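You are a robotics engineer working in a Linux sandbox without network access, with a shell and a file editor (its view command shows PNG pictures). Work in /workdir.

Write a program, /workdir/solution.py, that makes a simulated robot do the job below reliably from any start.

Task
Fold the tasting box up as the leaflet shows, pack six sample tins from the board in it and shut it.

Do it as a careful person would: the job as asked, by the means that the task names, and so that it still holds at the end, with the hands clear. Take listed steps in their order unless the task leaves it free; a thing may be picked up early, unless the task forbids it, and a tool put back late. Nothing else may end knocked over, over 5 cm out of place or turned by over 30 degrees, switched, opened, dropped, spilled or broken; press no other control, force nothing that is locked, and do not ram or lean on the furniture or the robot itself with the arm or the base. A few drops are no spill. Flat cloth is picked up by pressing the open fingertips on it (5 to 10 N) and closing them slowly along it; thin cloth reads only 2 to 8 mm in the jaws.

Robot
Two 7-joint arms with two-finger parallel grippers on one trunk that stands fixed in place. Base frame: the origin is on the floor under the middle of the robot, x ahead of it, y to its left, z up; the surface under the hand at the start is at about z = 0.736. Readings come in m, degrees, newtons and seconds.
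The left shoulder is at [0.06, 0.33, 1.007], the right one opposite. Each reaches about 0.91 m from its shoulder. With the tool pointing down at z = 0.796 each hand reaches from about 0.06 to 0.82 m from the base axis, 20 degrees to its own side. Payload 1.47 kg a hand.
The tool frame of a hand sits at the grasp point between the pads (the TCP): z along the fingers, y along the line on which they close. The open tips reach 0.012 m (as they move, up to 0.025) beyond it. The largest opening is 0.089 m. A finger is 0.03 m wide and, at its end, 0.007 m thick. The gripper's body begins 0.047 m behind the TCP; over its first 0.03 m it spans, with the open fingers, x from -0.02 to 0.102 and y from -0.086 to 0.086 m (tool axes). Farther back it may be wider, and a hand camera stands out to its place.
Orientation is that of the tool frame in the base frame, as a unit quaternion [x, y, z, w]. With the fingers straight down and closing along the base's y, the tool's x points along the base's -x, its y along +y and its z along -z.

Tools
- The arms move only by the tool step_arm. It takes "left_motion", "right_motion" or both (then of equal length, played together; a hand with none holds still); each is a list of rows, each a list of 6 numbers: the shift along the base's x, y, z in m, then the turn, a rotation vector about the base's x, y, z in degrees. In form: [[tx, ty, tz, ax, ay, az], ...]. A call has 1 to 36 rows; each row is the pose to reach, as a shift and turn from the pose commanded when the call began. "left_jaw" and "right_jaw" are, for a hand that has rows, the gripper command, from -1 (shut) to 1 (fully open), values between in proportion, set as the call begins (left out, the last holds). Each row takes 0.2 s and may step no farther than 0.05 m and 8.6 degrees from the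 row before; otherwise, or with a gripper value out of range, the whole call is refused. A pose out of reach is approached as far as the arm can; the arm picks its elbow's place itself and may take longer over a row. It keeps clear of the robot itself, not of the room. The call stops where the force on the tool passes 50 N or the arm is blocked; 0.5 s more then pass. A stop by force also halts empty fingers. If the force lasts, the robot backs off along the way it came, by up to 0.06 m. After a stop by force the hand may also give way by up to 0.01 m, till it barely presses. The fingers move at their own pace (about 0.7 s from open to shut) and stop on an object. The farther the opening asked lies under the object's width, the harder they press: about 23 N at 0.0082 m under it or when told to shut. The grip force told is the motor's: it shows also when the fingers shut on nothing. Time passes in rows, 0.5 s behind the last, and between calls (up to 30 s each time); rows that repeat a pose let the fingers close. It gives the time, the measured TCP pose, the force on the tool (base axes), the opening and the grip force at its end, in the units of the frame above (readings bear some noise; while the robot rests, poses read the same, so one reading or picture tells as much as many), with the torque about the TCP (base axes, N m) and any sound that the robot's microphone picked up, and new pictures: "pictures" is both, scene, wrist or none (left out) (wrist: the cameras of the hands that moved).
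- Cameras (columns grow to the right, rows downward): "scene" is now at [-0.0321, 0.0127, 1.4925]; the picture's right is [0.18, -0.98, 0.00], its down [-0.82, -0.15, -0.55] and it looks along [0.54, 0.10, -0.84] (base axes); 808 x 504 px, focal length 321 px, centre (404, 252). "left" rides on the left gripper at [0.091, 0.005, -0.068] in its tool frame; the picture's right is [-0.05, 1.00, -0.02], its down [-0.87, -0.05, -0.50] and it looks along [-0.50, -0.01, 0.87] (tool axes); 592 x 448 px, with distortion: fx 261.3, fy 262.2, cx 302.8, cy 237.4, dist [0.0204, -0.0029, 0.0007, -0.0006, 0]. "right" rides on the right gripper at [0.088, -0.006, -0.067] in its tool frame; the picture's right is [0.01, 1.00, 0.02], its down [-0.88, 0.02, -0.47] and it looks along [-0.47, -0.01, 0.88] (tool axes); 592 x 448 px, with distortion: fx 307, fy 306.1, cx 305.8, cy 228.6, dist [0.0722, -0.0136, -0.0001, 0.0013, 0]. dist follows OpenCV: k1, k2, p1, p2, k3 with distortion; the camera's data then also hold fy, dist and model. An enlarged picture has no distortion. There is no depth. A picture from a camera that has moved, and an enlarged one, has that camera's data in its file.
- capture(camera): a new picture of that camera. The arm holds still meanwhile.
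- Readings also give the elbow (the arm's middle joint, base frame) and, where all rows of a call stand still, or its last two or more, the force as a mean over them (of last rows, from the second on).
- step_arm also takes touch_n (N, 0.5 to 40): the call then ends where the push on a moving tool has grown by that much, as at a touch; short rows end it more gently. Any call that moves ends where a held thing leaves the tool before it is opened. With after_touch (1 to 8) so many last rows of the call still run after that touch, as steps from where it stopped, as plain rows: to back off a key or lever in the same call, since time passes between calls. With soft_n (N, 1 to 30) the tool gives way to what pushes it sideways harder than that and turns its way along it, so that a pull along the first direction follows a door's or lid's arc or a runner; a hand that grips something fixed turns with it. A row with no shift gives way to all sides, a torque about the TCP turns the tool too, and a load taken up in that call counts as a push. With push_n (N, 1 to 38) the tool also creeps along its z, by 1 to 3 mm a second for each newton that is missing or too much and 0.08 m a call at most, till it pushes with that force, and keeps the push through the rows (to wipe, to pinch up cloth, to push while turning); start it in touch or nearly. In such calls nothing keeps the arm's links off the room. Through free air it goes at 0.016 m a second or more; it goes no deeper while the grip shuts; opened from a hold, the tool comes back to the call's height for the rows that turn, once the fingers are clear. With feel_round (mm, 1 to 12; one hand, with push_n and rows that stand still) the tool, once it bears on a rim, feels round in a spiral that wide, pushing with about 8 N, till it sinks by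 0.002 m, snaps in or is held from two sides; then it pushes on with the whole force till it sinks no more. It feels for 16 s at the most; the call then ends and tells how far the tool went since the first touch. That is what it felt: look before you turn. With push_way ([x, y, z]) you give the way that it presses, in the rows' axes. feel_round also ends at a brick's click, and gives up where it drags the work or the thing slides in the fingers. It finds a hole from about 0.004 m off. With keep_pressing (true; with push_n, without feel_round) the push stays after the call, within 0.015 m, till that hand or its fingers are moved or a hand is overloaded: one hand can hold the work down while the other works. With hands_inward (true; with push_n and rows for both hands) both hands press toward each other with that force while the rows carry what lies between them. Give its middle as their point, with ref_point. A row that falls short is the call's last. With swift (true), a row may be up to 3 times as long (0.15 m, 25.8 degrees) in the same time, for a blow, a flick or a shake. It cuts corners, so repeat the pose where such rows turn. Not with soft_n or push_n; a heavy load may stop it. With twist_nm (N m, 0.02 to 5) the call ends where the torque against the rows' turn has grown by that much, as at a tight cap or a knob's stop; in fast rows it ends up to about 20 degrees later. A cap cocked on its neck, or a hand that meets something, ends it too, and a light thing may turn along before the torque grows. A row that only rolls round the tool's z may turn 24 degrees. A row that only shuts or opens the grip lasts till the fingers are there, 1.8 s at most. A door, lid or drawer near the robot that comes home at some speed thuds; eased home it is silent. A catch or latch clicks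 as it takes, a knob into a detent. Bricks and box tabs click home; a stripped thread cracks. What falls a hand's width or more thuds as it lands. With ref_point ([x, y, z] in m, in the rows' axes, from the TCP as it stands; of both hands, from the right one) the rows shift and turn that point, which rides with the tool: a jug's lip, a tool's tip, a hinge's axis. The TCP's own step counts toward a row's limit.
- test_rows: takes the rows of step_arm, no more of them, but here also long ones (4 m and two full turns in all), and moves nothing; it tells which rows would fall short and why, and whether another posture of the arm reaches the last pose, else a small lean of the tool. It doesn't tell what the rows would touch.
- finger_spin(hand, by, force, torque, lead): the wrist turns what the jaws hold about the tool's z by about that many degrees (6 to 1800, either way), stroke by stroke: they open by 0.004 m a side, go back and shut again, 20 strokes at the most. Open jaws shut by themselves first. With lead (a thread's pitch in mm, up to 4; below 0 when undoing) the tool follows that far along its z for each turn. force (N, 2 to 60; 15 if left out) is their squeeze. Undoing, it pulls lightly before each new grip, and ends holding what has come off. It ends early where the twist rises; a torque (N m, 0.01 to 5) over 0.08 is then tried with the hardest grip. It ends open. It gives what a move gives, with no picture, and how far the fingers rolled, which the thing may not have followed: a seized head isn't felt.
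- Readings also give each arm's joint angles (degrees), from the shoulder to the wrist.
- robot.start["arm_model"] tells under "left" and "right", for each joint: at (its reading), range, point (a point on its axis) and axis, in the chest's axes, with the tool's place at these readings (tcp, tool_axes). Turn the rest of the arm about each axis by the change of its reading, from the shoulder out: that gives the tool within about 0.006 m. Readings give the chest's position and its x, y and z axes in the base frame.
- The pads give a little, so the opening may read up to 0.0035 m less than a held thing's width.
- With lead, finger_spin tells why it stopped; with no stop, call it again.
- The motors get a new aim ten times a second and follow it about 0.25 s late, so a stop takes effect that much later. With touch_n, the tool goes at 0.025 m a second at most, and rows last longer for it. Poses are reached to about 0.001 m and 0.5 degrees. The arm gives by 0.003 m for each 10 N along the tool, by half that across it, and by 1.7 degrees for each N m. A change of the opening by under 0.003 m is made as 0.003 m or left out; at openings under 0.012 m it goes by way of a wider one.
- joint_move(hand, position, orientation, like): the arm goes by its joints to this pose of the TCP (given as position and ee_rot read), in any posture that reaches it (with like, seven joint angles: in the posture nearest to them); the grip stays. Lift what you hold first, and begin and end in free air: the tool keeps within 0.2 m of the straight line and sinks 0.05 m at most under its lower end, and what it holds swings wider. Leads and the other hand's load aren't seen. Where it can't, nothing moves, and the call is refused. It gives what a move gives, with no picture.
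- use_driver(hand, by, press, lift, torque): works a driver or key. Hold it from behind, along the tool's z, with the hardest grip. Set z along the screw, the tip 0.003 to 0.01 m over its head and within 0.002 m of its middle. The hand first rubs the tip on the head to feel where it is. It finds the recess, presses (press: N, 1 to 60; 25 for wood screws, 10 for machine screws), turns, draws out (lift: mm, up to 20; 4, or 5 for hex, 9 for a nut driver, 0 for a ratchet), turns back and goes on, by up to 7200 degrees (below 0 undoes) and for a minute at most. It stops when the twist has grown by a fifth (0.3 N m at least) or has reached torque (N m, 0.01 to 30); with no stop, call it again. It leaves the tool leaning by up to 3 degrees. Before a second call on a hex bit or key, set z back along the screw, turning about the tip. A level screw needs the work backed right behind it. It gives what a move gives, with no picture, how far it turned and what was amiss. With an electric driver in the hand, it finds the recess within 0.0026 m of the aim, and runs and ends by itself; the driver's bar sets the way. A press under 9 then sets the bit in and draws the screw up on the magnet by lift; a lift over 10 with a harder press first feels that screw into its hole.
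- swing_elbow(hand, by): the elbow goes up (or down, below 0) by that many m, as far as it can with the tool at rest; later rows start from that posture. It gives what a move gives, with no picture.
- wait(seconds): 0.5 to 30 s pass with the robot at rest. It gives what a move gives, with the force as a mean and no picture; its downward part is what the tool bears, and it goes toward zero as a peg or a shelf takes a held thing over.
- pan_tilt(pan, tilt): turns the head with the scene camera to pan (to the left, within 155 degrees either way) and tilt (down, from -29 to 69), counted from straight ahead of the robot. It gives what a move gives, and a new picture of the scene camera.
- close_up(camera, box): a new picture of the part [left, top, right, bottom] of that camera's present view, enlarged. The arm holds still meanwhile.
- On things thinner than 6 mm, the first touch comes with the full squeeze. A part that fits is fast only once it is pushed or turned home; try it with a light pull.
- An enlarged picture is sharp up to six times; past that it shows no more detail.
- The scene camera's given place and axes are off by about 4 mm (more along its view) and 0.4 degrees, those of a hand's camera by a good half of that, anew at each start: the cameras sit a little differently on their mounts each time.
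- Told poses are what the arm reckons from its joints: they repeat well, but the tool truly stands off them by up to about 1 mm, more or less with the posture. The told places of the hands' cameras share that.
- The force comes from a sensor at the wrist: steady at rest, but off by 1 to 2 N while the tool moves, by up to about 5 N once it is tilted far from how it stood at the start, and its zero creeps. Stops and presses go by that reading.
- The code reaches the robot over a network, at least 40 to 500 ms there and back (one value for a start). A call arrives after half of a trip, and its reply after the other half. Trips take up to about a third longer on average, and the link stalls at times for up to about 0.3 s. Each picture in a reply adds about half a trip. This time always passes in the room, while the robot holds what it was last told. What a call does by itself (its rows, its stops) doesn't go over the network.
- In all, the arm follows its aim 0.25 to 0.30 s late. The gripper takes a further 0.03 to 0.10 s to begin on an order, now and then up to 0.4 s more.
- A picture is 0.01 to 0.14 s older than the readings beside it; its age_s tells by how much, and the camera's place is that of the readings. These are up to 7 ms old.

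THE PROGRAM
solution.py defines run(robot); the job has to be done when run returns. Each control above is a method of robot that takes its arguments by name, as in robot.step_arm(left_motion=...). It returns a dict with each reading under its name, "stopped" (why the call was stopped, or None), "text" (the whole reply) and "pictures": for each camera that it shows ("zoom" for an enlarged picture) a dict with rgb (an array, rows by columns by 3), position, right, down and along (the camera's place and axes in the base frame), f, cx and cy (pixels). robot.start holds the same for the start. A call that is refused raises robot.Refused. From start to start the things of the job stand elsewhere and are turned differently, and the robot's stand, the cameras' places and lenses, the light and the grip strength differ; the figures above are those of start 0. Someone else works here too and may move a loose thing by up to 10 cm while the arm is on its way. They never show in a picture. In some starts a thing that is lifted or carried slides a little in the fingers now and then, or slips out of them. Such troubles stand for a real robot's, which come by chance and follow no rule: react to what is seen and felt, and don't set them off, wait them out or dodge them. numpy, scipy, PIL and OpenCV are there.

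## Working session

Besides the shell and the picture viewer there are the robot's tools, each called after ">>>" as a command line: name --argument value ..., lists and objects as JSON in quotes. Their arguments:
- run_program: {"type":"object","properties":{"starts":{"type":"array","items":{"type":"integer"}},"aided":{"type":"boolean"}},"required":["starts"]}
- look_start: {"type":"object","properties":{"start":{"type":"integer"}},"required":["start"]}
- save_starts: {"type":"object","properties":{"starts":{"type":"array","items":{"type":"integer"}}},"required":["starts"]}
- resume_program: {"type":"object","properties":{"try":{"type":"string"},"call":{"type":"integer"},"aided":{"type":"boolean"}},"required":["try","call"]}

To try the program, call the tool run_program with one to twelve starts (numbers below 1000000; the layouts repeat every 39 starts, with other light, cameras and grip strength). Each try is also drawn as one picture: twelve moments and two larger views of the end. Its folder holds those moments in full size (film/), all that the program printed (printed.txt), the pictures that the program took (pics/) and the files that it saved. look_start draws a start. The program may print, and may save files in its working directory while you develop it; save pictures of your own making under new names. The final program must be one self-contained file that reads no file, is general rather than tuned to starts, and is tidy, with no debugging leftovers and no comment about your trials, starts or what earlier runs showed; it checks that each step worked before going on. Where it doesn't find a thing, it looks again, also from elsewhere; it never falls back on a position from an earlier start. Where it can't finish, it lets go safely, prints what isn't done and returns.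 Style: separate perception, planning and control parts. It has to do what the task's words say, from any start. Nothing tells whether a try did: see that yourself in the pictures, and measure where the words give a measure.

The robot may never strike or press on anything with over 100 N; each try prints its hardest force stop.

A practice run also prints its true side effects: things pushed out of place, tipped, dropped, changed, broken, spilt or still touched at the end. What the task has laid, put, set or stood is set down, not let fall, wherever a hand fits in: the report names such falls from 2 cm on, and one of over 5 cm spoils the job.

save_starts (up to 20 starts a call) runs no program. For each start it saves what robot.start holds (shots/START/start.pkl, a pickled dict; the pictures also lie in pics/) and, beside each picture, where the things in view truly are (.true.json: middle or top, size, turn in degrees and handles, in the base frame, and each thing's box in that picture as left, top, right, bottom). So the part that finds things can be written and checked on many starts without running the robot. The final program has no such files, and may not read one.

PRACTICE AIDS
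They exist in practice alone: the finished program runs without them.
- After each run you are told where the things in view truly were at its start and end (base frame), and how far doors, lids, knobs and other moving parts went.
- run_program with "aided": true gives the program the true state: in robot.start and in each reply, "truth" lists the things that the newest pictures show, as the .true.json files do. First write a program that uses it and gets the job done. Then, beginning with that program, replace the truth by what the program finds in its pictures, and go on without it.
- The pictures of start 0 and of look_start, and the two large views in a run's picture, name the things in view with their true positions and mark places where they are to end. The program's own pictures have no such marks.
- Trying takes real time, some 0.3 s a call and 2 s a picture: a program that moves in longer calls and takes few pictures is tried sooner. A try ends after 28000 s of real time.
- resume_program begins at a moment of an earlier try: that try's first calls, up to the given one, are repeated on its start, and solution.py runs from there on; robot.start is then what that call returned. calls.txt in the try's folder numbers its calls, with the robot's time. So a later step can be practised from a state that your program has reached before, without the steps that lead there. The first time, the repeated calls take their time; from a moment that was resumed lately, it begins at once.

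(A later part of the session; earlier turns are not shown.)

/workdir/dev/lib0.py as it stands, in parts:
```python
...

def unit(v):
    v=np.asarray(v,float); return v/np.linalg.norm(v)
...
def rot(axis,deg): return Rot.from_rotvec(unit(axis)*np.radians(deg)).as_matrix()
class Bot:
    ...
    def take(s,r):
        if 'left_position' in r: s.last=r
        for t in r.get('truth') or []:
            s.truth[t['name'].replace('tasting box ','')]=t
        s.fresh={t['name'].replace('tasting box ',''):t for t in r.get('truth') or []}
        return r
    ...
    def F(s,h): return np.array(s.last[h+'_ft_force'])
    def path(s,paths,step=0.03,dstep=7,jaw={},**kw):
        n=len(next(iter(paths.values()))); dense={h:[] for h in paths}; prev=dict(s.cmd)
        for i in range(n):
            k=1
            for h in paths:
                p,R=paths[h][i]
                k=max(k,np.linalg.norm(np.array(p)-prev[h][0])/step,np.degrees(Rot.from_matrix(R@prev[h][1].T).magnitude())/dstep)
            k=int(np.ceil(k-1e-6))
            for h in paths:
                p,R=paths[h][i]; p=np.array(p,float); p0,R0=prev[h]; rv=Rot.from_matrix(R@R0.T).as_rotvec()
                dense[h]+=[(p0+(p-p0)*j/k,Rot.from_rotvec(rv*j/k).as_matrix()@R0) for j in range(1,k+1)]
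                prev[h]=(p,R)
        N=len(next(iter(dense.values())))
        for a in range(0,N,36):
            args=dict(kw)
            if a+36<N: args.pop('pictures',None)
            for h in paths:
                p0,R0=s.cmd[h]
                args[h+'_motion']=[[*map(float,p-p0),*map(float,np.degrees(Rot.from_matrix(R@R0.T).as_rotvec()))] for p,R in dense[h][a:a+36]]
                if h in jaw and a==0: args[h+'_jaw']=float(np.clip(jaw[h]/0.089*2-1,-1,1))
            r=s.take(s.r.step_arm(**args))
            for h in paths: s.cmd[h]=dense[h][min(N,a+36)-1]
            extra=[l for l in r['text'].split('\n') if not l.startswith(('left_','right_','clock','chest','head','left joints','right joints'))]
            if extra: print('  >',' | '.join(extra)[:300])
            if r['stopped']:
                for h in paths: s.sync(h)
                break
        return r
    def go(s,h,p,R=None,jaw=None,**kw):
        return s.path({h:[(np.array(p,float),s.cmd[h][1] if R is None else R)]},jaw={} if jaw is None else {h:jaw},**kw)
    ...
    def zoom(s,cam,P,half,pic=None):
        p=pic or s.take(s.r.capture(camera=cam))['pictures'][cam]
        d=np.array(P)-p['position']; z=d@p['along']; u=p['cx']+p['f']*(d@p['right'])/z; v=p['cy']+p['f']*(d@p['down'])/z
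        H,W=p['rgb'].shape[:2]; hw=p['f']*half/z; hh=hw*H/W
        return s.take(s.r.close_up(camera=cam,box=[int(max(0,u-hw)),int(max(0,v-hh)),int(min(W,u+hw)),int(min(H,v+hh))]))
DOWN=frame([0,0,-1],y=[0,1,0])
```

>>> run_program --starts '[2]' --aided true

```text
start 2: the program ran to its end; ended at 56 s after 35 calls; force stops 0; side effects: none; picture: runs/005_start2/film.png
truly, at the start (base frame, m): tasting box middle [0.552, 0.159, 0.744], turned -97.0 degrees; sample tin middle [0.529, -0.057, 0.764], turned -16.0 degrees; tasting box inside top [0.553, 0.159, 0.745], turned -97.0 degrees; sample tin middle [0.676, -0.095, 0.764], turned 92.0 degrees; sample tin middle [0.515, -0.132, 0.764], turned 132.0 degrees; sample tin middle [0.585, -0.087, 0.764], turned -33.0 degrees; sample tin middle [0.674, -0.169, 0.764], turned -41.0 degrees; sample tin middle [0.607, -0.154, 0.764], turned -102.0 degrees; tasting box wall top middle [0.432, 0.174, 0.744], turned to -0.0 degrees (shut 90.0, open 0.0); tasting box inner wall middle [0.405, 0.177, 0.744], turned to 0.0 degrees (shut 90.0, open 0.0); tasting box front wall middle [0.459, 0.17, 0.744], turned to -0.0 degrees (shut 90.0, open 0.0); tasting box right front ear middle [0.444, 0.061, 0.744], turned to -0.0 degrees (shut 90.0, open 0.0); tasting box left front ear middle [0.471, 0.28, 0.744], turned to -0.0 degrees (shut 90.0, open 0.0); tasting box right side middle [0.538, 0.049, 0.744], turned to 0.0 degrees (shut 90.0, open 0.0); tasting box left side middle [0.565, 0.269, 0.744], turned to 0.0 degrees (shut 90.0, open 0.0); board middle [0.599, -0.129, 0.747], turned -102.0 degrees
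truly, at the end (base frame, m): tasting box middle [0.552, 0.159, 0.744], turned -97.0 degrees; sample tin middle [0.529, -0.057, 0.764], turned -16.0 degrees; tasting box inside top [0.553, 0.159, 0.745], turned -97.0 degrees; sample tin middle [0.676, -0.095, 0.764], turned 92.0 degrees; sample tin middle [0.515, -0.132, 0.764], turned 132.0 degrees; sample tin middle [0.585, -0.087, 0.764], turned -33.0 degrees; sample tin middle [0.674, -0.169, 0.764], turned -41.0 degrees; sample tin middle [0.607, -0.154, 0.764], turned -102.0 degrees; tasting box right front ear middle [0.444, 0.061, 0.744], turned to -0.0 degrees (shut 90.0, open 0.0); tasting box inner wall middle [0.405, 0.177, 0.744], turned to 0.0 degrees (shut 90.0, open 0.0); tasting box wall top middle [0.432, 0.174, 0.744], turned to -0.0 degrees (shut 90.0, open 0.0); tasting box front wall middle [0.459, 0.17, 0.744], turned to -0.0 degrees (shut 90.0, open 0.0); tasting box right side middle [0.538, 0.049, 0.744], turned to 0.0 degrees (shut 90.0, open 0.0); burr spring middle [0.599, -0.421, 0.748], turned -118.0 degrees; tasting box right back ear middle [0.63, 0.038, 0.744], turned to 0.0 degrees (shut 90.0, open 0.0)
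truly, parts that move: tasting box wall top turns from 90 (shut) to 0 (open) degrees: -0 at the start, -0 to -0 on the way, -0 at the end; tasting box inner wall turns from 90 (shut) to 0 (open) degrees: 0 at the start, 0 to 0 on the way, 0 at the end; tasting box front wall turns from 90 (shut) to 0 (open) degrees: -0 at the start, -0 to -0 on the way, -0 at the end; tasting box right front ear turns from 90 (shut) to 0 (open) degrees: -0 at the start, -0 to -0 on the way, -0 at the end; tasting box left front ear turns from 90 (shut) to 0 (open) degrees: -0 at the start, -0 to -0 on the way, -0 at the end; tasting box right side turns from 90 (shut) to 0 (open) degrees: 0 at the start, 0 to 0 on the way, 0 at the end; tasting box left side turns from 90 (shut) to 0 (open) degrees: 0 at the start, 0 to 0 on the way, 0 at the end; tasting box back wall turns from 90 (shut) to 0 (open) degrees: -0 at the start, -0 to -0 on the way, -0 at the end
['tasting box', 'sample tin', 'inside', 'front wall', 'wall top', 'inner wall', 'right front ear', 'left front ear', 'right side', 'left side', 'back wall']
[0.4519, 0.1704, 0.8736]
['tasting box', 'sample tin', 'inside', 'back wall', 'front wall', 'left side', 'right side', 'wall top', 'left back ear', 'right back ear', 'left front ear']
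[0.5521, 0.1594, 0.8733]
  > left hand out of reach, approached as far as the arm can: row 4 (row 4: the arm is stretched; short by 0.022 m and 0.0 degrees)
['tasting box', 'sample tin', 'inside', 'back wall', 'lid', 'left back ear', 'right back ear', 'left side', 'right side', 'left lid wing', 'right lid wing']
[0.6262, 0.1508, 0.8738]
  > left hand out of reach, approached as far as the arm can: row 1 (row 1: the arm is stretched; short by 0.027 m and 0.0 degrees)
['tasting box', 'sample tin', 'inside', 'back wall', 'lid', 'left back ear', 'right back ear', 'left side', 'right side', 'left lid wing', 'right lid wing']
[0.627, 0.1506, 0.8747]
['tasting box', 'sample tin', 'inside', 'back wall', 'lid', 'right back ear', 'left back ear', 'right side', 'left side', 'right lid wing', 'left lid wing']
[0.36, 0.0203, 1.0999] [0.646, 0.289, -0.264, 0.656] 0.0887
[0.36, 0.0203, 1.1] [0.646, 0.289, -0.264, 0.656] 0.0449
[0.36, 0.0203, 1.1] [0.646, 0.289, -0.264, 0.656] 0.0
[0.3601, 0.0196, 1.0997] [0.288, -0.645, 0.657, 0.264] 0.0887
[0.3601, 0.0196, 1.0997] [0.288, -0.645, 0.657, 0.264] 0.0449
[0.3601, 0.0196, 1.0997] [0.288, -0.645, 0.657, 0.264] 0.0
[0.3597, 0.0203, 1.1002] [0.251, 0.662, -0.65, 0.277] 0.0887
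[0.3597, 0.0203, 1.1001] [0.251, 0.662, -0.65, 0.277] 0.0449
[0.3597, 0.0203, 1.1002] [0.251, 0.662, -0.65, 0.277] 0.0
```

```bash
cd /workdir && ls runs/005_start2 runs/005_start2/pics | grep -v json | tr '\n' ' '; cat > dev/mos.py <<'E'
import sys,cv2,numpy as np,glob
# usage: mos.py cols scale files...
cols=int(sys.argv[1]); sc=float(sys.argv[2]); ims=[]
for f in sys.argv[3:]:
    im=cv2.imread(f); im=cv2.resize(im,None,fx=sc,fy=sc,interpolation=cv2.INTER_AREA if sc<1 else cv2.INTER_CUBIC)
    cv2.putText(im,f.split('/')[-1][:-4],(4,14),0,0.5,(0,255,255),1); ims.append(im)
H=max(i.shape[0] for i in ims); W=max(i.shape[1] for i in ims); rows=-(-len(ims)//cols)
o=np.zeros((rows*H,cols*W,3),np.uint8)
for k,i in enumerate(ims): o[k//cols*H:k//cols*H+i.shape[0],k%cols*W:k%cols*W+i.shape[1]]=i
cv2.imwrite('/workdir/view/a.png',o)
E
python3 - <<'E'
import json,numpy as np
T=json.load(open('/workdir/runs/005_start2/truth.json'))
c=np.array(T['tasting box']['centre']); a=np.radians(-7.0); R=np.array([[np.cos(a),-np.sin(a),0],[np.sin(a),np.cos(a),0],[0,0,1]])
for k,t in T.items():
    if 'pivot' in t: print(k,'c',np.round((t['centre']-c)@R*1000,1),'piv',np.round((t['pivot']-c)@R*1000,1),'ax',np.round(t['axis']@R,2),t['shut_open'],[np.round((h-c)@R*1000,1) for h in t.get('handles',[])])
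E
python3 dev/mos.py 3 0.8 runs/005_start2/pics/*zoom.png
```

```text
runs/005_start2: calls.txt film film.png pics printed.txt solution.py  runs/005_start2/pics: 000_left.png 000_right.png 000_scene.png 002_left.png 003_left.png 005_left.png 006_left.png 007_left.png 009_left.png 014_zoom.png 017_zoom.png 019_zoom.png 020_zoom.png 021_zoom.png 026_zoom.png 028_zoom.png 030_zoom.png 031_zoom.png 033_zoom.png 037_zoom.png 039_zoom.png 042_zoom.png 043_zoom.png 044_zoom.png wall top c [-120.9    0.3    0. ] piv [-117.8   -0.4    0. ] ax [-0.  1.  0.] [90.0, 0.0] []
inner wall c [-148.1   -0.     0. ] piv [-1.239e+02 -1.000e-01  0.000e+00] ax [-0.  1.  0.] [90.0, 0.0] [array([-1.632e+02,  1.000e-01,  0.000e+00])]
front wall c [-93.6  -0.4   0. ] piv [-69.5  -0.5   0. ] ax [-0.  1.  0.] [90.0, 0.0] []
right front ear c [ -95.3 -110.4    0. ] piv [ -66.  -110.9    0. ] ax [-0.  1.  0.] [90.0, 0.0] [array([-117.9, -106.2,    0. ])]
left front ear c [-95.1 110.2   0. ] piv [-66.  110.8   0. ] ax [-0.  1.  0.] [90.0, 0.0] [array([-118.1,  100.4,    0. ])]
right side c [  -0.5 -110.9    0. ] piv [ -0.4 -86.7   0. ] ax [-1. -0.  0.] [90.0, 0.0] []
left side c [ -0.5 110.8   0. ] piv [-0.6 86.6  0. ] ax [1. 0. 0.] [90.0, 0.0] []
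back wall c [92.7  0.3  0. ] piv [68.5  0.3  0. ] ax [ 0. -1.  0.] [90.0, 0.0] []
left back ear c [ 92.3 110.1   0. ] piv [ 64.9 111.7   0. ] ax [ 0. -1.  0.] [90.0, 0.0] [array([112.6, 100.5,   0. ])]
right back ear c [  92.2 -110.6    0. ] piv [  65.  -110.9    0. ] ax [ 0. -1.  0.] [90.0, 0.0] [array([ 112.8, -106. ,    0. ])]
lid c [180.3  -0.    0. ] piv [116.8   0.2   0. ] ax [ 0. -1.  0.] [90.0, 0.0] []
left lid wing c [183.2 100.1   0. ] piv [180.4  81.6   0. ] ax [1. 0. 0.] [90.0, 0.0] [array([194.5, 114.6,   0. ])]
right lid wing c [ 183.6 -100.4    0. ] piv [181.3 -81.5   0. ] ax [-1. -0.  0.] [90.0, 0.0] [array([ 195.4, -114. ,    0. ])]
```

View /workdir/view/a.png

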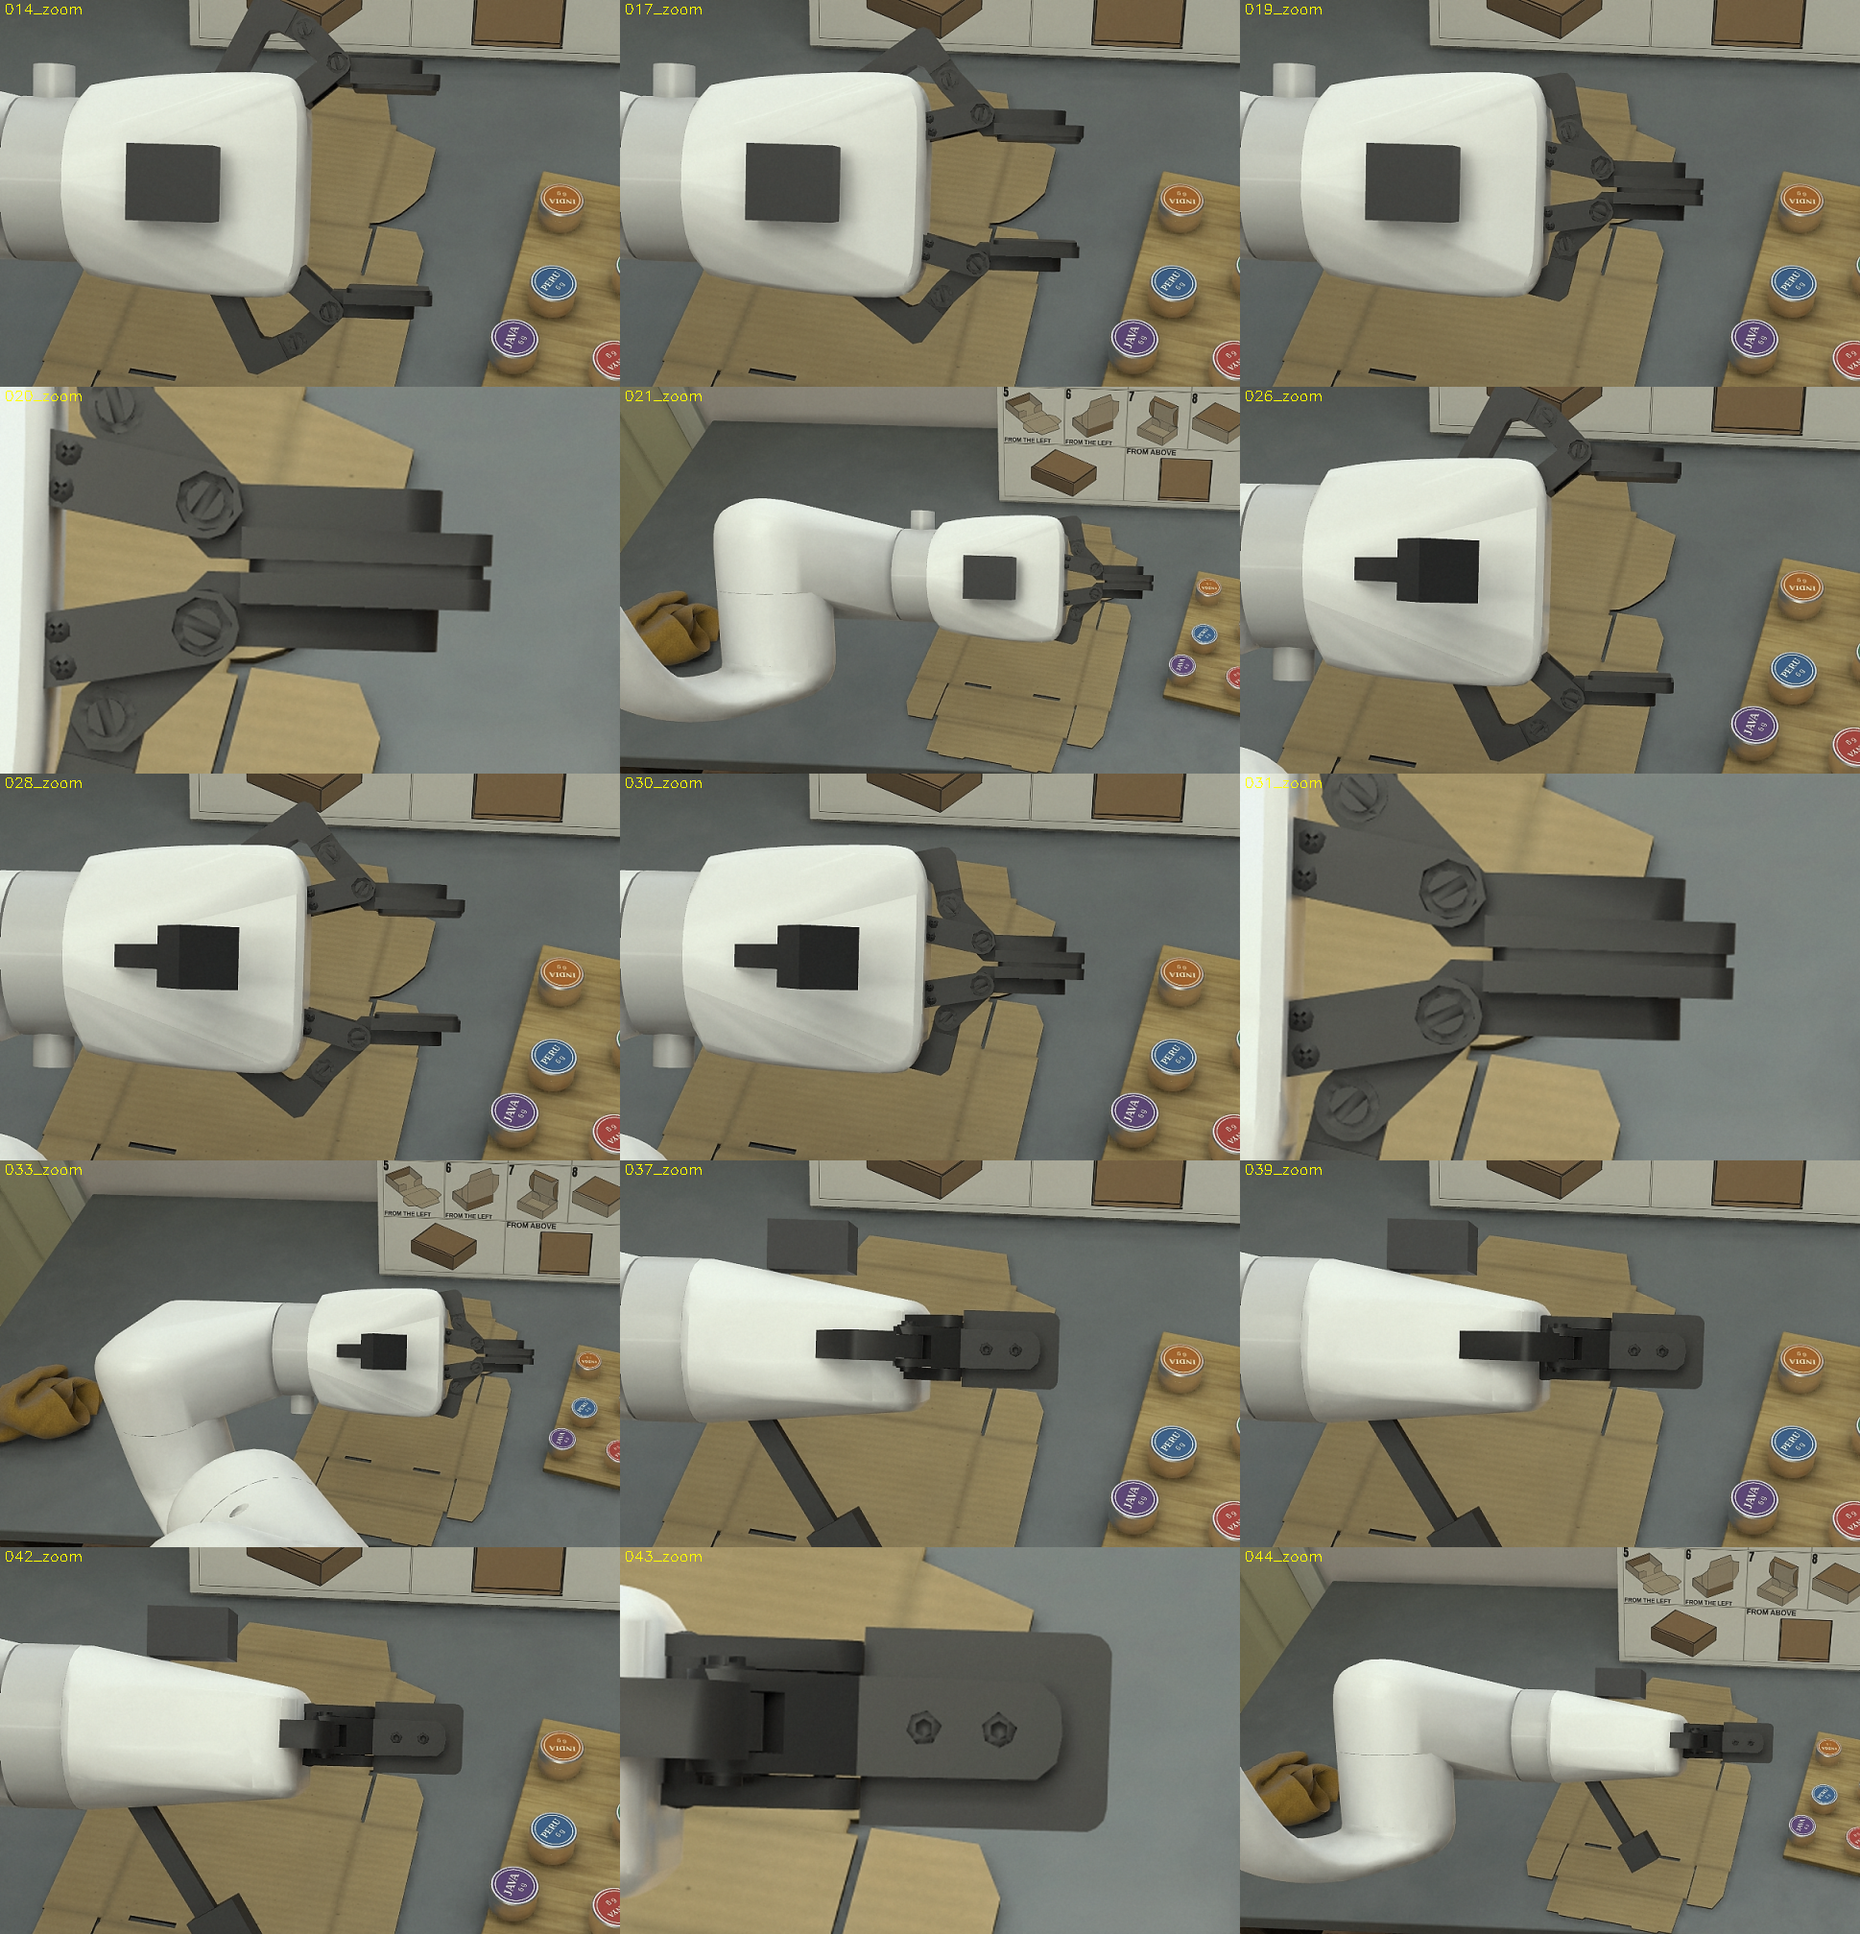

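```bash
cd /workdir && cat > dev/rect.py <<'E'
import json,cv2,numpy as np
from scipy.spatial.transform import Rotation as Rot
def load(f):
    p=json.load(open(f+'.json')); p={k:(np.array(v) if isinstance(v,list) else v) for k,v in p.items()}; p['rgb']=cv2.imread(f+'.png')[...,::-1].copy(); return p
def proj(p,P):
    d=P-p['position']; z=d@p['along']; x=d@p['right']/z; y=d@p['down']/z
    if p.get('dist') is not None:
        k1,k2,p1,p2,k3=p['dist']; r=x*x+y*y; g=1+k1*r+k2*r*r+k3*r**3
        x,y=x*g+2*p1*x*y+p2*(r+2*x*x),y*g+p1*(r+2*y*y)+2*p2*x*y
    return np.stack([p['cx']+p['f']*x,p['cy']+p.get('fy',p['f'])*y],-1)
def ortho(p,o,u,v,ur,vr,s,grid=10):
    U,V=np.meshgrid(np.arange(ur[0],ur[1],1/s),np.arange(vr[0],vr[1],1/s))
    q=proj(p,o+(U[...,None]*u+V[...,None]*v)/1000).astype(np.float32)
    im=cv2.remap(p['rgb'],q[...,0],q[...,1],cv2.INTER_CUBIC)[...,::-1].copy()
    if grid:
        ov=im.copy()
        for a in range(int(np.ceil(ur[0]/grid))*grid,ur[1],grid):
            x=int((a-ur[0])*s); cv2.line(ov,(x,0),(x,9999),(0,0,255) if a%(5*grid)==0 else (255,255,0),1)
        for a in range(int(np.ceil(vr[0]/grid))*grid,vr[1],grid):
            x=int((a-vr[0])*s); cv2.line(ov,(0,x),(9999,x),(0,0,255) if a%(5*grid)==0 else (255,255,0),1)
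        im=cv2.addWeighted(im,0.7,ov,0.3,0)
        for a in range(int(np.ceil(ur[0]/grid/2))*grid*2,ur[1],grid*2): cv2.putText(im,str(a),(int((a-ur[0])*s),10),0,0.35,(0,255,255))
        for a in range(int(np.ceil(vr[0]/grid/2))*grid*2,vr[1],grid*2): cv2.putText(im,str(a),(0,int((a-vr[0])*s)),0,0.35,(0,255,255))
    return im
E
cat > /tmp/a.py <<'E'
import sys; sys.path.insert(0,'dev')
from rect import *
D='runs/005_start2/pics/'
P=np.array([0.36,0.0203,1.1]); R=Rot.from_quat([0.646, 0.289, -0.264, 0.656]).as_matrix()
a=[ortho(load(D+f'0{n}_zoom'),P-0.012*R[:,0],R[:,2],R[:,1],(-130,35),(-15,95),4) for n in (14,17,19)]
R2=Rot.from_quat([0.251, 0.662, -0.65, 0.277]).as_matrix()
b=[ortho(load(D+'020_zoom'),P-0.012*R[:,0],R[:,2],R[:,1],(-50,33),(-27,28),8,5)[:,:660],ortho(load(D+'043_zoom'),P-0.006*R2[:,1],R2[:,2],R2[:,0],(-50,33),(-27,28),8,5)[:,:660],ortho(load(D+'044_zoom'),P,R2[:,2],R2[:,0],(-300,30),(-90,130),2)]
cv2.imwrite('view/a.png',np.vstack([np.hstack(a),np.hstack(b)]))
c=np.array([0.552,0.159,0.745]); t=np.radians(-7); u=np.array([np.cos(t),np.sin(t),0]); v=np.array([-u[1],u[0],0])
cv2.imwrite('view/b.png',ortho(load('runs/004_start2/pics/008_zoom'),c,u,v,(-190,310),(-150,150),3.5))
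E
python3 /tmp/a.py
```

```text
(no output)
```

View /workdir/view/a.png

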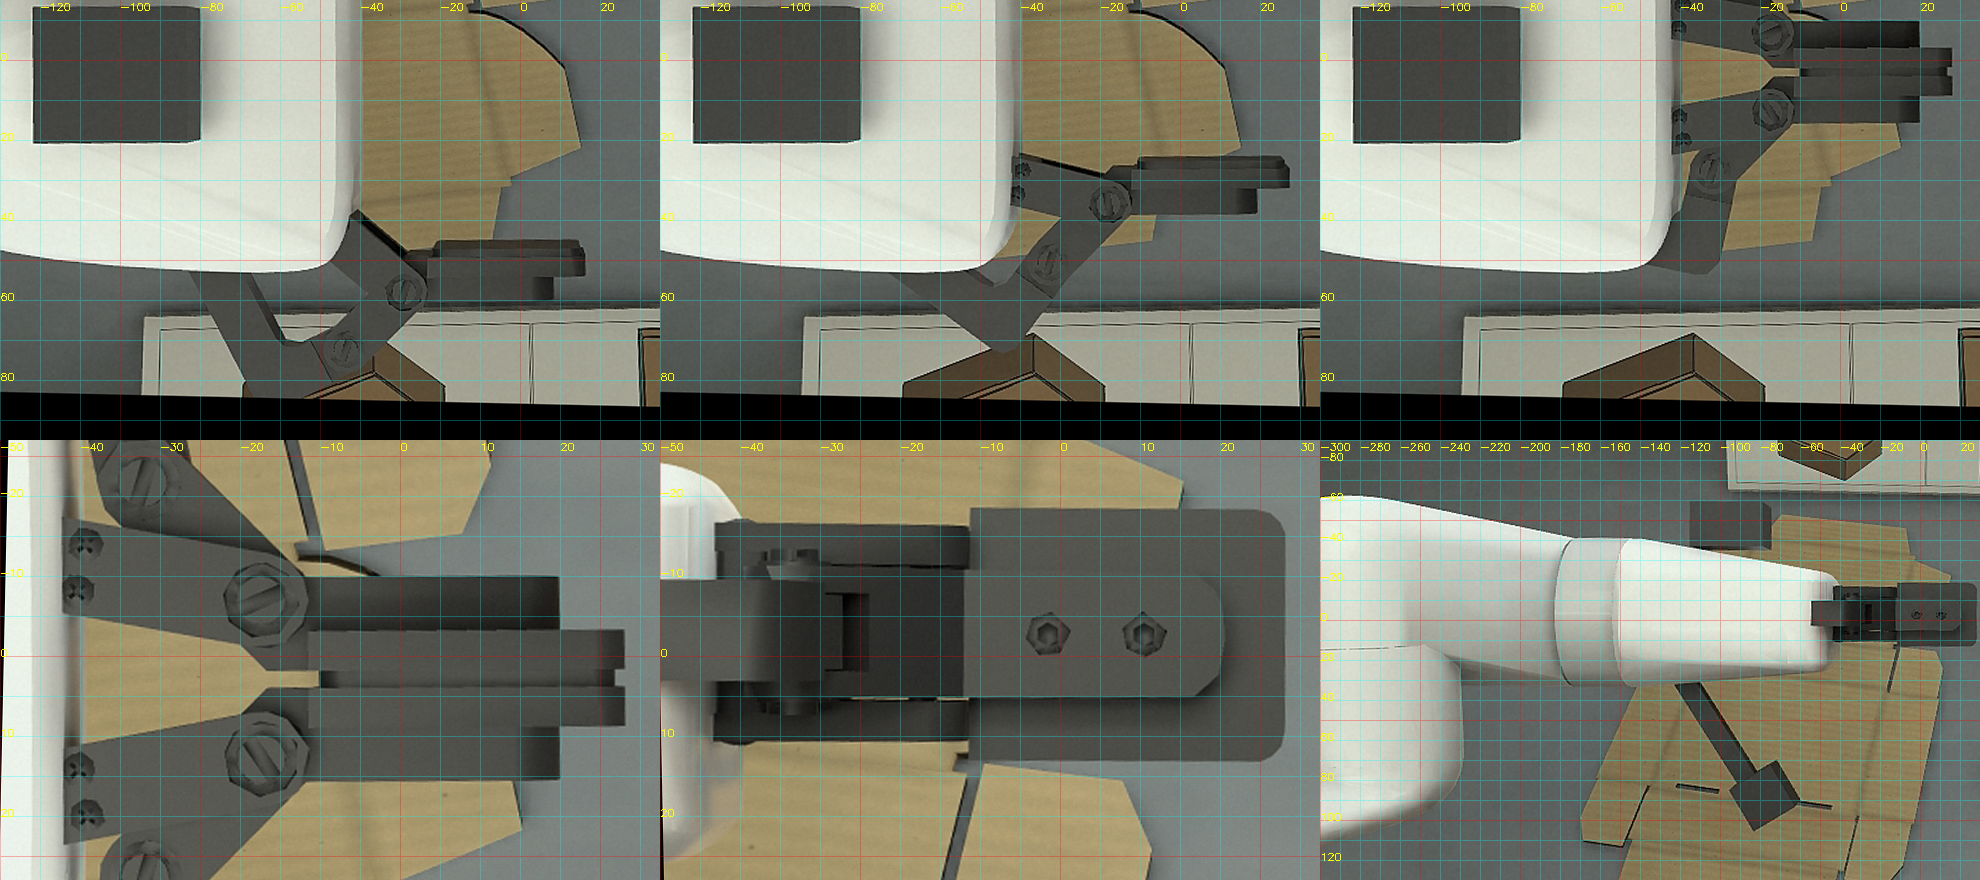

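View /workdir/view/b.png

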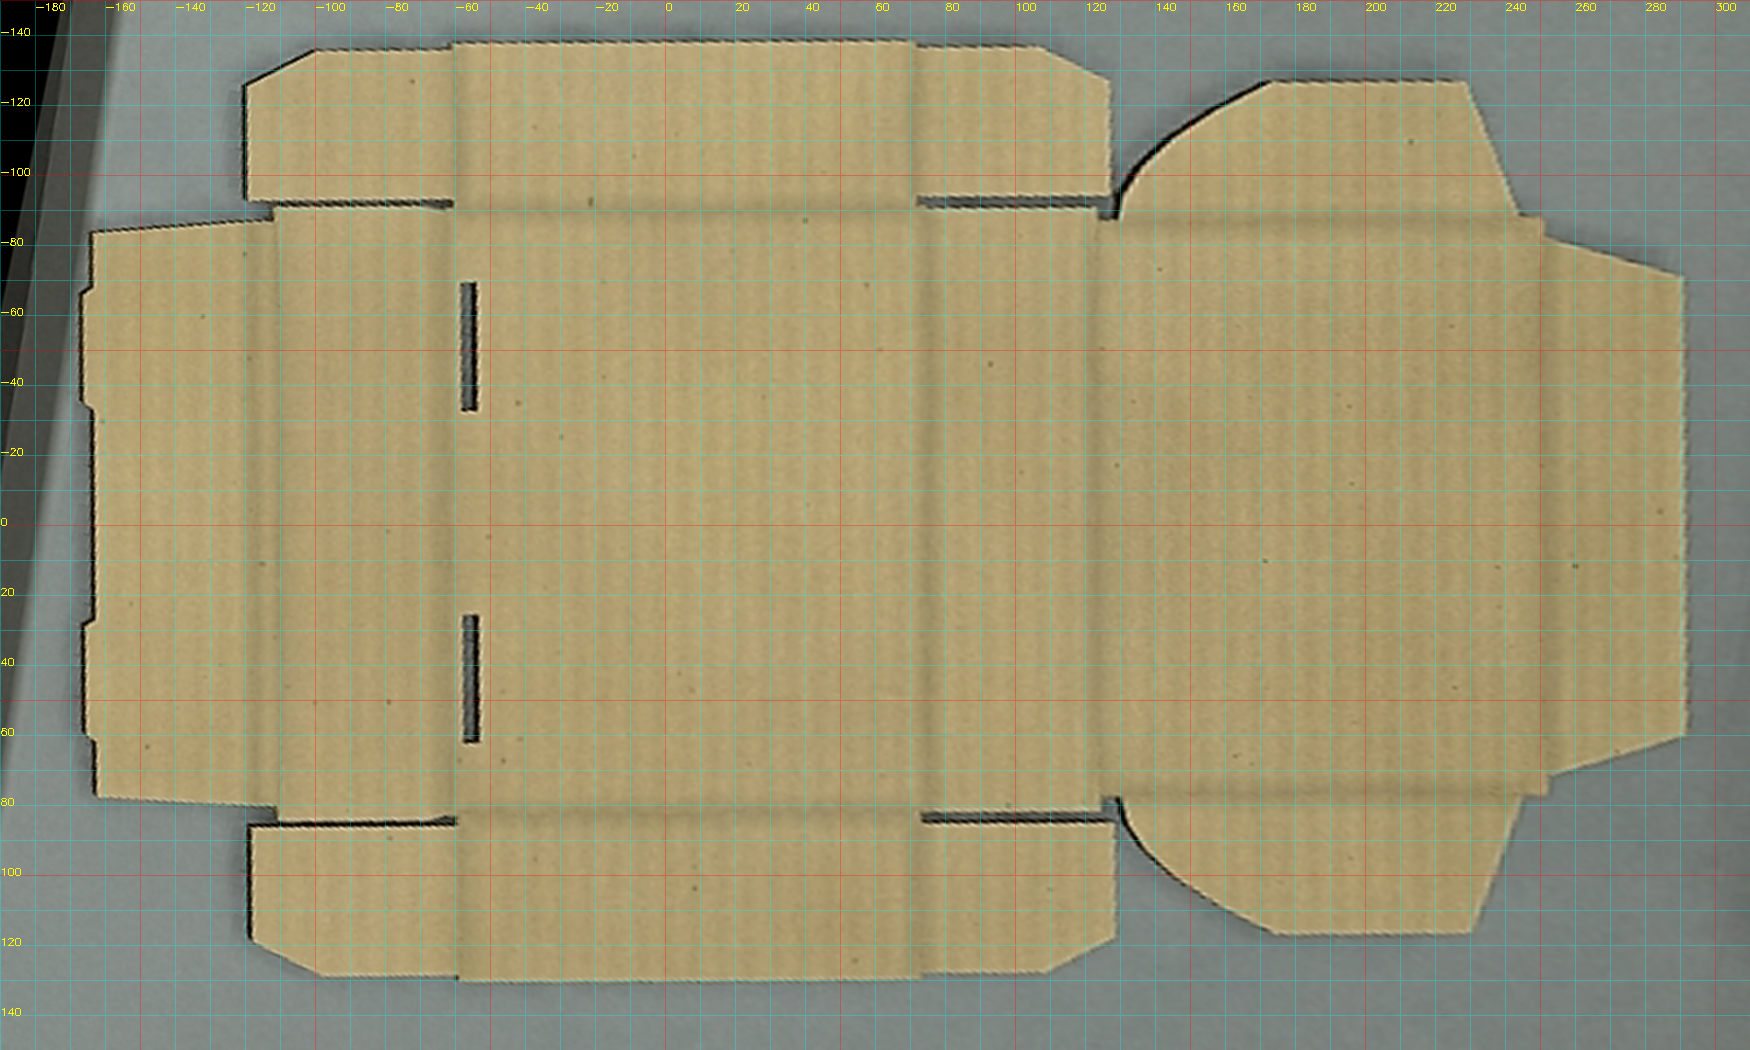

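```bash
cd /workdir
cat >> dev/lib0.py <<'E'
def tipz(g):
    s=(g*500-9.0)/55; return (-30+55*np.sqrt(1-s*s))/1000
class Box:
    def __init__(s,t):
        s.o=np.array([*t['centre'][:2],t['foot_top_z'][0]]); s.R=rot([0,0,1],t['yaw']+90)
    def pose(s,pt,R,tool=(0,0,0)):
        R=s.R@R; return s.o+s.R@np.array(pt,float)/1000-R@np.array(tool,float)/1000,R
    def where(s,pose,tool=(0,0,0)):
        return (pose[0]+pose[1]@np.array(tool,float)/1000-s.o)@s.R*1000
U,V,Z=np.eye(3)
def st(b,*names):
    t=b.truth['tasting box']
    return ' '.join(f"{n}={b.fresh[n]['now'] if n in b.fresh else None}" for n in names)+f" box {t['centre']} {t['yaw']} {t['tilt']} FL {b.last['left_ft_force']} FR {b.last['right_ft_force']} t={b.last['clock']}"
E
cat > dev/e2.py <<'E'
def run(robot):
    b=Bot(robot); sc=robot.start['pictures']['scene']; B=Box(b.truth['tasting box'])
    RL=rot(U,-20)@DOWN; tl=(0,6,24.2)
    RR=rot(U,8)@DOWN; tr=(0,-44.5,12)
    b.path({'left':[B.pose((0,45,15),RL,tl)],'right':[B.pose((0,-143,15),RR,tr)]},jaw={'left':0})
    r=b.go('left',*B.pose((0,45,-5),RL,tl),touch_n=3,step=0.002); print(r['stopped'],B.where(b.pose('left'),tl),st(b))
    r=b.go('left',*b.cmd['left'],push_n=10,keep_pressing=True,push_way=[0,0,-1]); print(r['stopped'],B.where(b.pose('left'),tl),st(b))
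    r=b.go('right',*B.pose((0,-143,-5),RR,tr),touch_n=3,step=0.002); w=B.where(b.pose('right'),tr); print(r['stopped'],w,st(b))
    r=b.go('right',*b.cmd['right']); print(B.where(b.pose('right'),tr),st(b))
    z=w[2]
    for i in range(8):
        z+=0.3
        b.go('right',*B.pose((0,-143,z),RR,tr)); print(z,B.where(b.pose('right'),tr),st(b))
        if abs(b.F('right')[2])<0.6: break
    r=b.go('right',*B.pose((0,-130,z),RR,tr),touch_n=3,step=0.001); w=B.where(b.pose('right'),tr); print(r['stopped'],w,st(b,'right side'))
    b.zoom('scene',B.pose((0,-100,0),DOWN)[0],0.12,sc)
    v0=w[1]
    for a in (2,4,7,10,15,20,30,40):
        A=np.radians(a)
        b.go('right',*B.pose((0,v0+48.2*(1-np.cos(A))+a*0.04,z+48.2*np.sin(A)),rot(U,a/2)@RR,tr),step=0.002); print(a,B.where(b.pose('right'),tr).round(1),st(b,'right side','right front ear'))
        if a in(10,40): b.zoom('scene',B.pose((0,-100,0),DOWN)[0],0.12,sc)
E
cat dev/lib0.py dev/e2.py > solution.py
```

```text
(no output)
```

>>> run_program --starts '[2]' --aided true

```text
start 2: the program ran to its end; ended at 31 s after 18 calls; force stops 0; side effects: taster is still touched; picture: runs/006_start2/film.png
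truly, at the start (base frame, m): tasting box middle [0.552, 0.159, 0.744], turned -97.0 degrees; sample tin middle [0.529, -0.057, 0.764], turned -16.0 degrees; tasting box inside top [0.553, 0.159, 0.745], turned -97.0 degrees; sample tin middle [0.676, -0.095, 0.764], turned 92.0 degrees; sample tin middle [0.515, -0.132, 0.764], turned 132.0 degrees; sample tin middle [0.585, -0.087, 0.764], turned -33.0 degrees; sample tin middle [0.674, -0.169, 0.764], turned -41.0 degrees; sample tin middle [0.607, -0.154, 0.764], turned -102.0 degrees; tasting box wall top middle [0.432, 0.174, 0.744], turned to -0.0 degrees (shut 90.0, open 0.0); tasting box inner wall middle [0.405, 0.177, 0.744], turned to 0.0 degrees (shut 90.0, open 0.0); tasting box front wall middle [0.459, 0.17, 0.744], turned to -0.0 degrees (shut 90.0, open 0.0); tasting box right front ear middle [0.444, 0.061, 0.744], turned to -0.0 degrees (shut 90.0, open 0.0); tasting box left front ear middle [0.471, 0.28, 0.744], turned to -0.0 degrees (shut 90.0, open 0.0); tasting box right side middle [0.538, 0.049, 0.744], turned to 0.0 degrees (shut 90.0, open 0.0); tasting box left side middle [0.565, 0.269, 0.744], turned to 0.0 degrees (shut 90.0, open 0.0); board middle [0.599, -0.129, 0.747], turned -102.0 degrees
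truly, at the end (base frame, m): tasting box middle [0.552, 0.159, 0.744], turned -97.0 degrees; sample tin middle [0.529, -0.057, 0.764], turned -16.0 degrees; tasting box inside top [0.554, 0.159, 0.745], turned -97.0 degrees; sample tin middle [0.676, -0.095, 0.764], turned 92.0 degrees; sample tin middle [0.515, -0.132, 0.764], turned 132.0 degrees; sample tin middle [0.585, -0.087, 0.764], turned -33.0 degrees; sample tin middle [0.674, -0.169, 0.764], turned -41.0 degrees; sample tin middle [0.607, -0.154, 0.764], turned -102.0 degrees; tasting box right side middle [0.539, 0.049, 0.744], turned to 0.0 degrees (shut 90.0, open 0.0); tasting box left side middle [0.566, 0.269, 0.744], turned to 0.0 degrees (shut 90.0, open 0.0); tasting box back wall middle [0.645, 0.147, 0.744], turned to 0.0 degrees (shut 90.0, open 0.0); tasting box front wall middle [0.46, 0.17, 0.744], turned to 0.0 degrees (shut 90.0, open 0.0); tasting box right back ear middle [0.631, 0.038, 0.744], turned to 0.0 degrees (shut 90.0, open 0.0); tasting box left back ear middle [0.658, 0.257, 0.744], turned to 0.0 degrees (shut 90.0, open 0.0); tasting box right front ear middle [0.445, 0.061, 0.744], turned to 0.0 degrees (shut 90.0, open 0.0); tasting box left front ear middle [0.472, 0.28, 0.744], turned to 0.0 degrees (shut 90.0, open 0.0)
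truly, parts that move: tasting box wall top turns from 90 (shut) to 0 (open) degrees: -0 at the start, -0 to -0 on the way, -0 at the end; tasting box inner wall turns from 90 (shut) to 0 (open) degrees: 0 at the start, 0 to 0 on the way, 0 at the end; tasting box front wall turns from 90 (shut) to 0 (open) degrees: -0 at the start, -0 to -0 on the way, 0 at the end; tasting box right front ear turns from 90 (shut) to 0 (open) degrees: -0 at the start, -0 to -0 on the way, 0 at the end; tasting box left front ear turns from 90 (shut) to 0 (open) degrees: -0 at the start, -0 to -0 on the way, 0 at the end; tasting box right side turns from 90 (shut) to 0 (open) degrees: 0 at the start, 0 to 0.1 on the way, 0 at the end; tasting box left side turns from 90 (shut) to 0 (open) degrees: 0 at the start, 0 to 0 on the way, 0 at the end; tasting box right back ear turns from 90 (shut) to 0 (open) degrees: 0 at the start, 0 to 0 on the way, 0 at the end
=6.5
None [-1.96625371e-02  4.49736628e+01  1.70012646e+00]  box [0.552, 0.159, 0.744] -97.0 0 FL [-2.7, 0.9, 7.1] FR [0.2, -0.1, 0.4] t=7.7
  > stopped in row 9 (right hand): the force on the tool changed by as much as was asked; the commanded pose now lies on the row's line, as far along as the tool got
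stopped in row 9 (right hand): the force on the tool changed by as much as was asked; the commanded pose now lies on the row's line, as far along as the tool got [  -0.49402091 -143.06815766    0.45383463]  box [0.552, 0.159, 0.744] -97.0 0 FL [-3.8, 1.5, 10.3] FR [0.0, 0.3, 0.5] t=10.5
[  -0.50788656 -142.93308586    0.56933837]  box [0.552, 0.159, 0.744] -97.0 0 FL [-3.7, 1.6, 10.4] FR [-0.1, 0.3, 0.2] t=11.6
0.7538346276528048 [   0.48465959 -142.81121651    0.76933837]  box [0.552, 0.159, 0.744] -97.0 0 FL [-3.9, 1.5, 10.2] FR [-0.2, 0.5, 0.5] t=12.8
  > stopped in row 13 (right hand): the force on the tool changed by as much as was asked; the commanded pose now lies on the row's line, as far along as the tool got
stopped in row 13 (right hand): the force on the tool changed by as much as was asked; the commanded pose now lies on the row's line, as far along as the tool got [   0.3576027  -133.70491544    0.75364919] right side=0.1 box [0.552, 0.159, 0.744] -97.0 0 FL [-3.1, 1.1, 10.0] FR [-0.4, -0.2, 0.5] t=16.2
2 [  -0.3 -133.9    2. ] right side=0.0 right front ear=0.0 box [0.552, 0.159, 0.744] -97.0 0 FL [-2.9, 1.3, 10.1] FR [-0.1, 0.3, -0.1] t=18.1
4 [   0.5 -133.6    3.4] right side=0.0 right front ear=0.0 box [0.552, 0.159, 0.744] -97.0 0 FL [-3.0, 1.1, 10.1] FR [-0.2, 0.0, 0.0] t=19.5
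7 [   0.  -133.6    6.5] right side=0.0 right front ear=0.0 box [0.552, 0.159, 0.744] -97.0 0 FL [-3.3, 1.1, 10.5] FR [0.1, 0.1, 0.3] t=20.8
10 [  -0.2 -132.8    9.3] right side=0.0 right front ear=0.0 box [0.552, 0.159, 0.744] -97.0 0 FL [-3.2, 1.0, 10.3] FR [0.2, 0.0, 0.4] t=22.1
15 [   0.5 -131.2   13.9] right side=0.0 right front ear=0.0 box [0.552, 0.159, 0.744] -97.0 0 FL [-2.9, 0.7, 10.0] FR [0.0, -0.1, 0.4] t=24.1
20 [-1.000e-01 -1.302e+02  1.680e+01] right side=0.0 right front ear=0.0 box [0.552, 0.159, 0.744] -97.0 0 FL [-3.1, 1.1, 10.4] FR [-0.1, 0.0, 0.2] t=25.6
30 [-1.000e-01 -1.268e+02  2.550e+01] right side=0.0 right front ear=0.0 box [0.552, 0.159, 0.744] -97.0 0 FL [-2.8, 0.9, 9.8] FR [0.1, 0.5, 0.2] t=27.8
40 [   0.5 -120.9   31.3] right side=0.0 right front ear=0.0 box [0.552, 0.159, 0.744] -97.0 0 FL [-2.6, 1.0, 9.9] FR [0.1, 0.6, 0.0] t=29.9
```

```bash
cd /workdir && cat runs/006_start2/calls.txt | tr '\n' ';'; sed -i 's/^def unit(v):/np.set_printoptions(suppress=True,precision=1,linewidth=150)\ndef unit(v):/' dev/lib0.py && python3 - <<'E'
s=open('/workdir/dev/lib0.py').read()
s=s.replace("if extra: print('  >',' | '.join(extra)[:300])","if extra: print('  >',' | '.join(extra).replace('the force on the tool changed by as much as was asked; the commanded pose now lies on the row\\'s line, as far along as the tool got','touch')[:300])")
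open('/workdir/dev/lib0.py','w').write(s)
E
cat > dev/e3.py <<'E'
def run(robot):
    b=Bot(robot); sc=b.take(robot.capture(camera='scene'))['pictures']['scene']; B=Box(b.truth['tasting box'])
    RR=rot(U,8)@DOWN; tr=(0,-44.5,12)
    way=list(B.R@V)
    def rel(d,**kw):
        b.take(robot.step_arm(right_motion=[[*(B.R@np.array(d)/1000*i/4),0,0,0] for i in range(1,5)],**kw)); print(B.where(b.pose('right'),tr),st(b,'right side','right front ear'), b.last['text'].split('clock')[0])
    rel((0,0,0),push_n=3,push_way=way)
    for i in range(8):
        rel((0,0,2),push_n=3,push_way=way)
        if i in (2,7): b.zoom('scene',B.pose((0,-100,0),DOWN)[0],0.12,sc)
E
cat dev/lib0.py dev/e3.py > solution.py
```

```text
1 4.0 s step_arm;2 6.5 s step_arm;3 7.7 s step_arm;4 10.5 s step_arm;5 11.6 s step_arm;6 12.8 s step_arm;7 16.2 s step_arm;8 16.6 s close_up;9 18.1 s step_arm;10 19.5 s step_arm;11 20.8 s step_arm;12 22.1 s step_arm;13 22.4 s close_up;14 24.1 s step_arm;15 25.6 s step_arm;16 27.8 s step_arm;17 29.9 s step_arm;18 30.2 s close_up;
```

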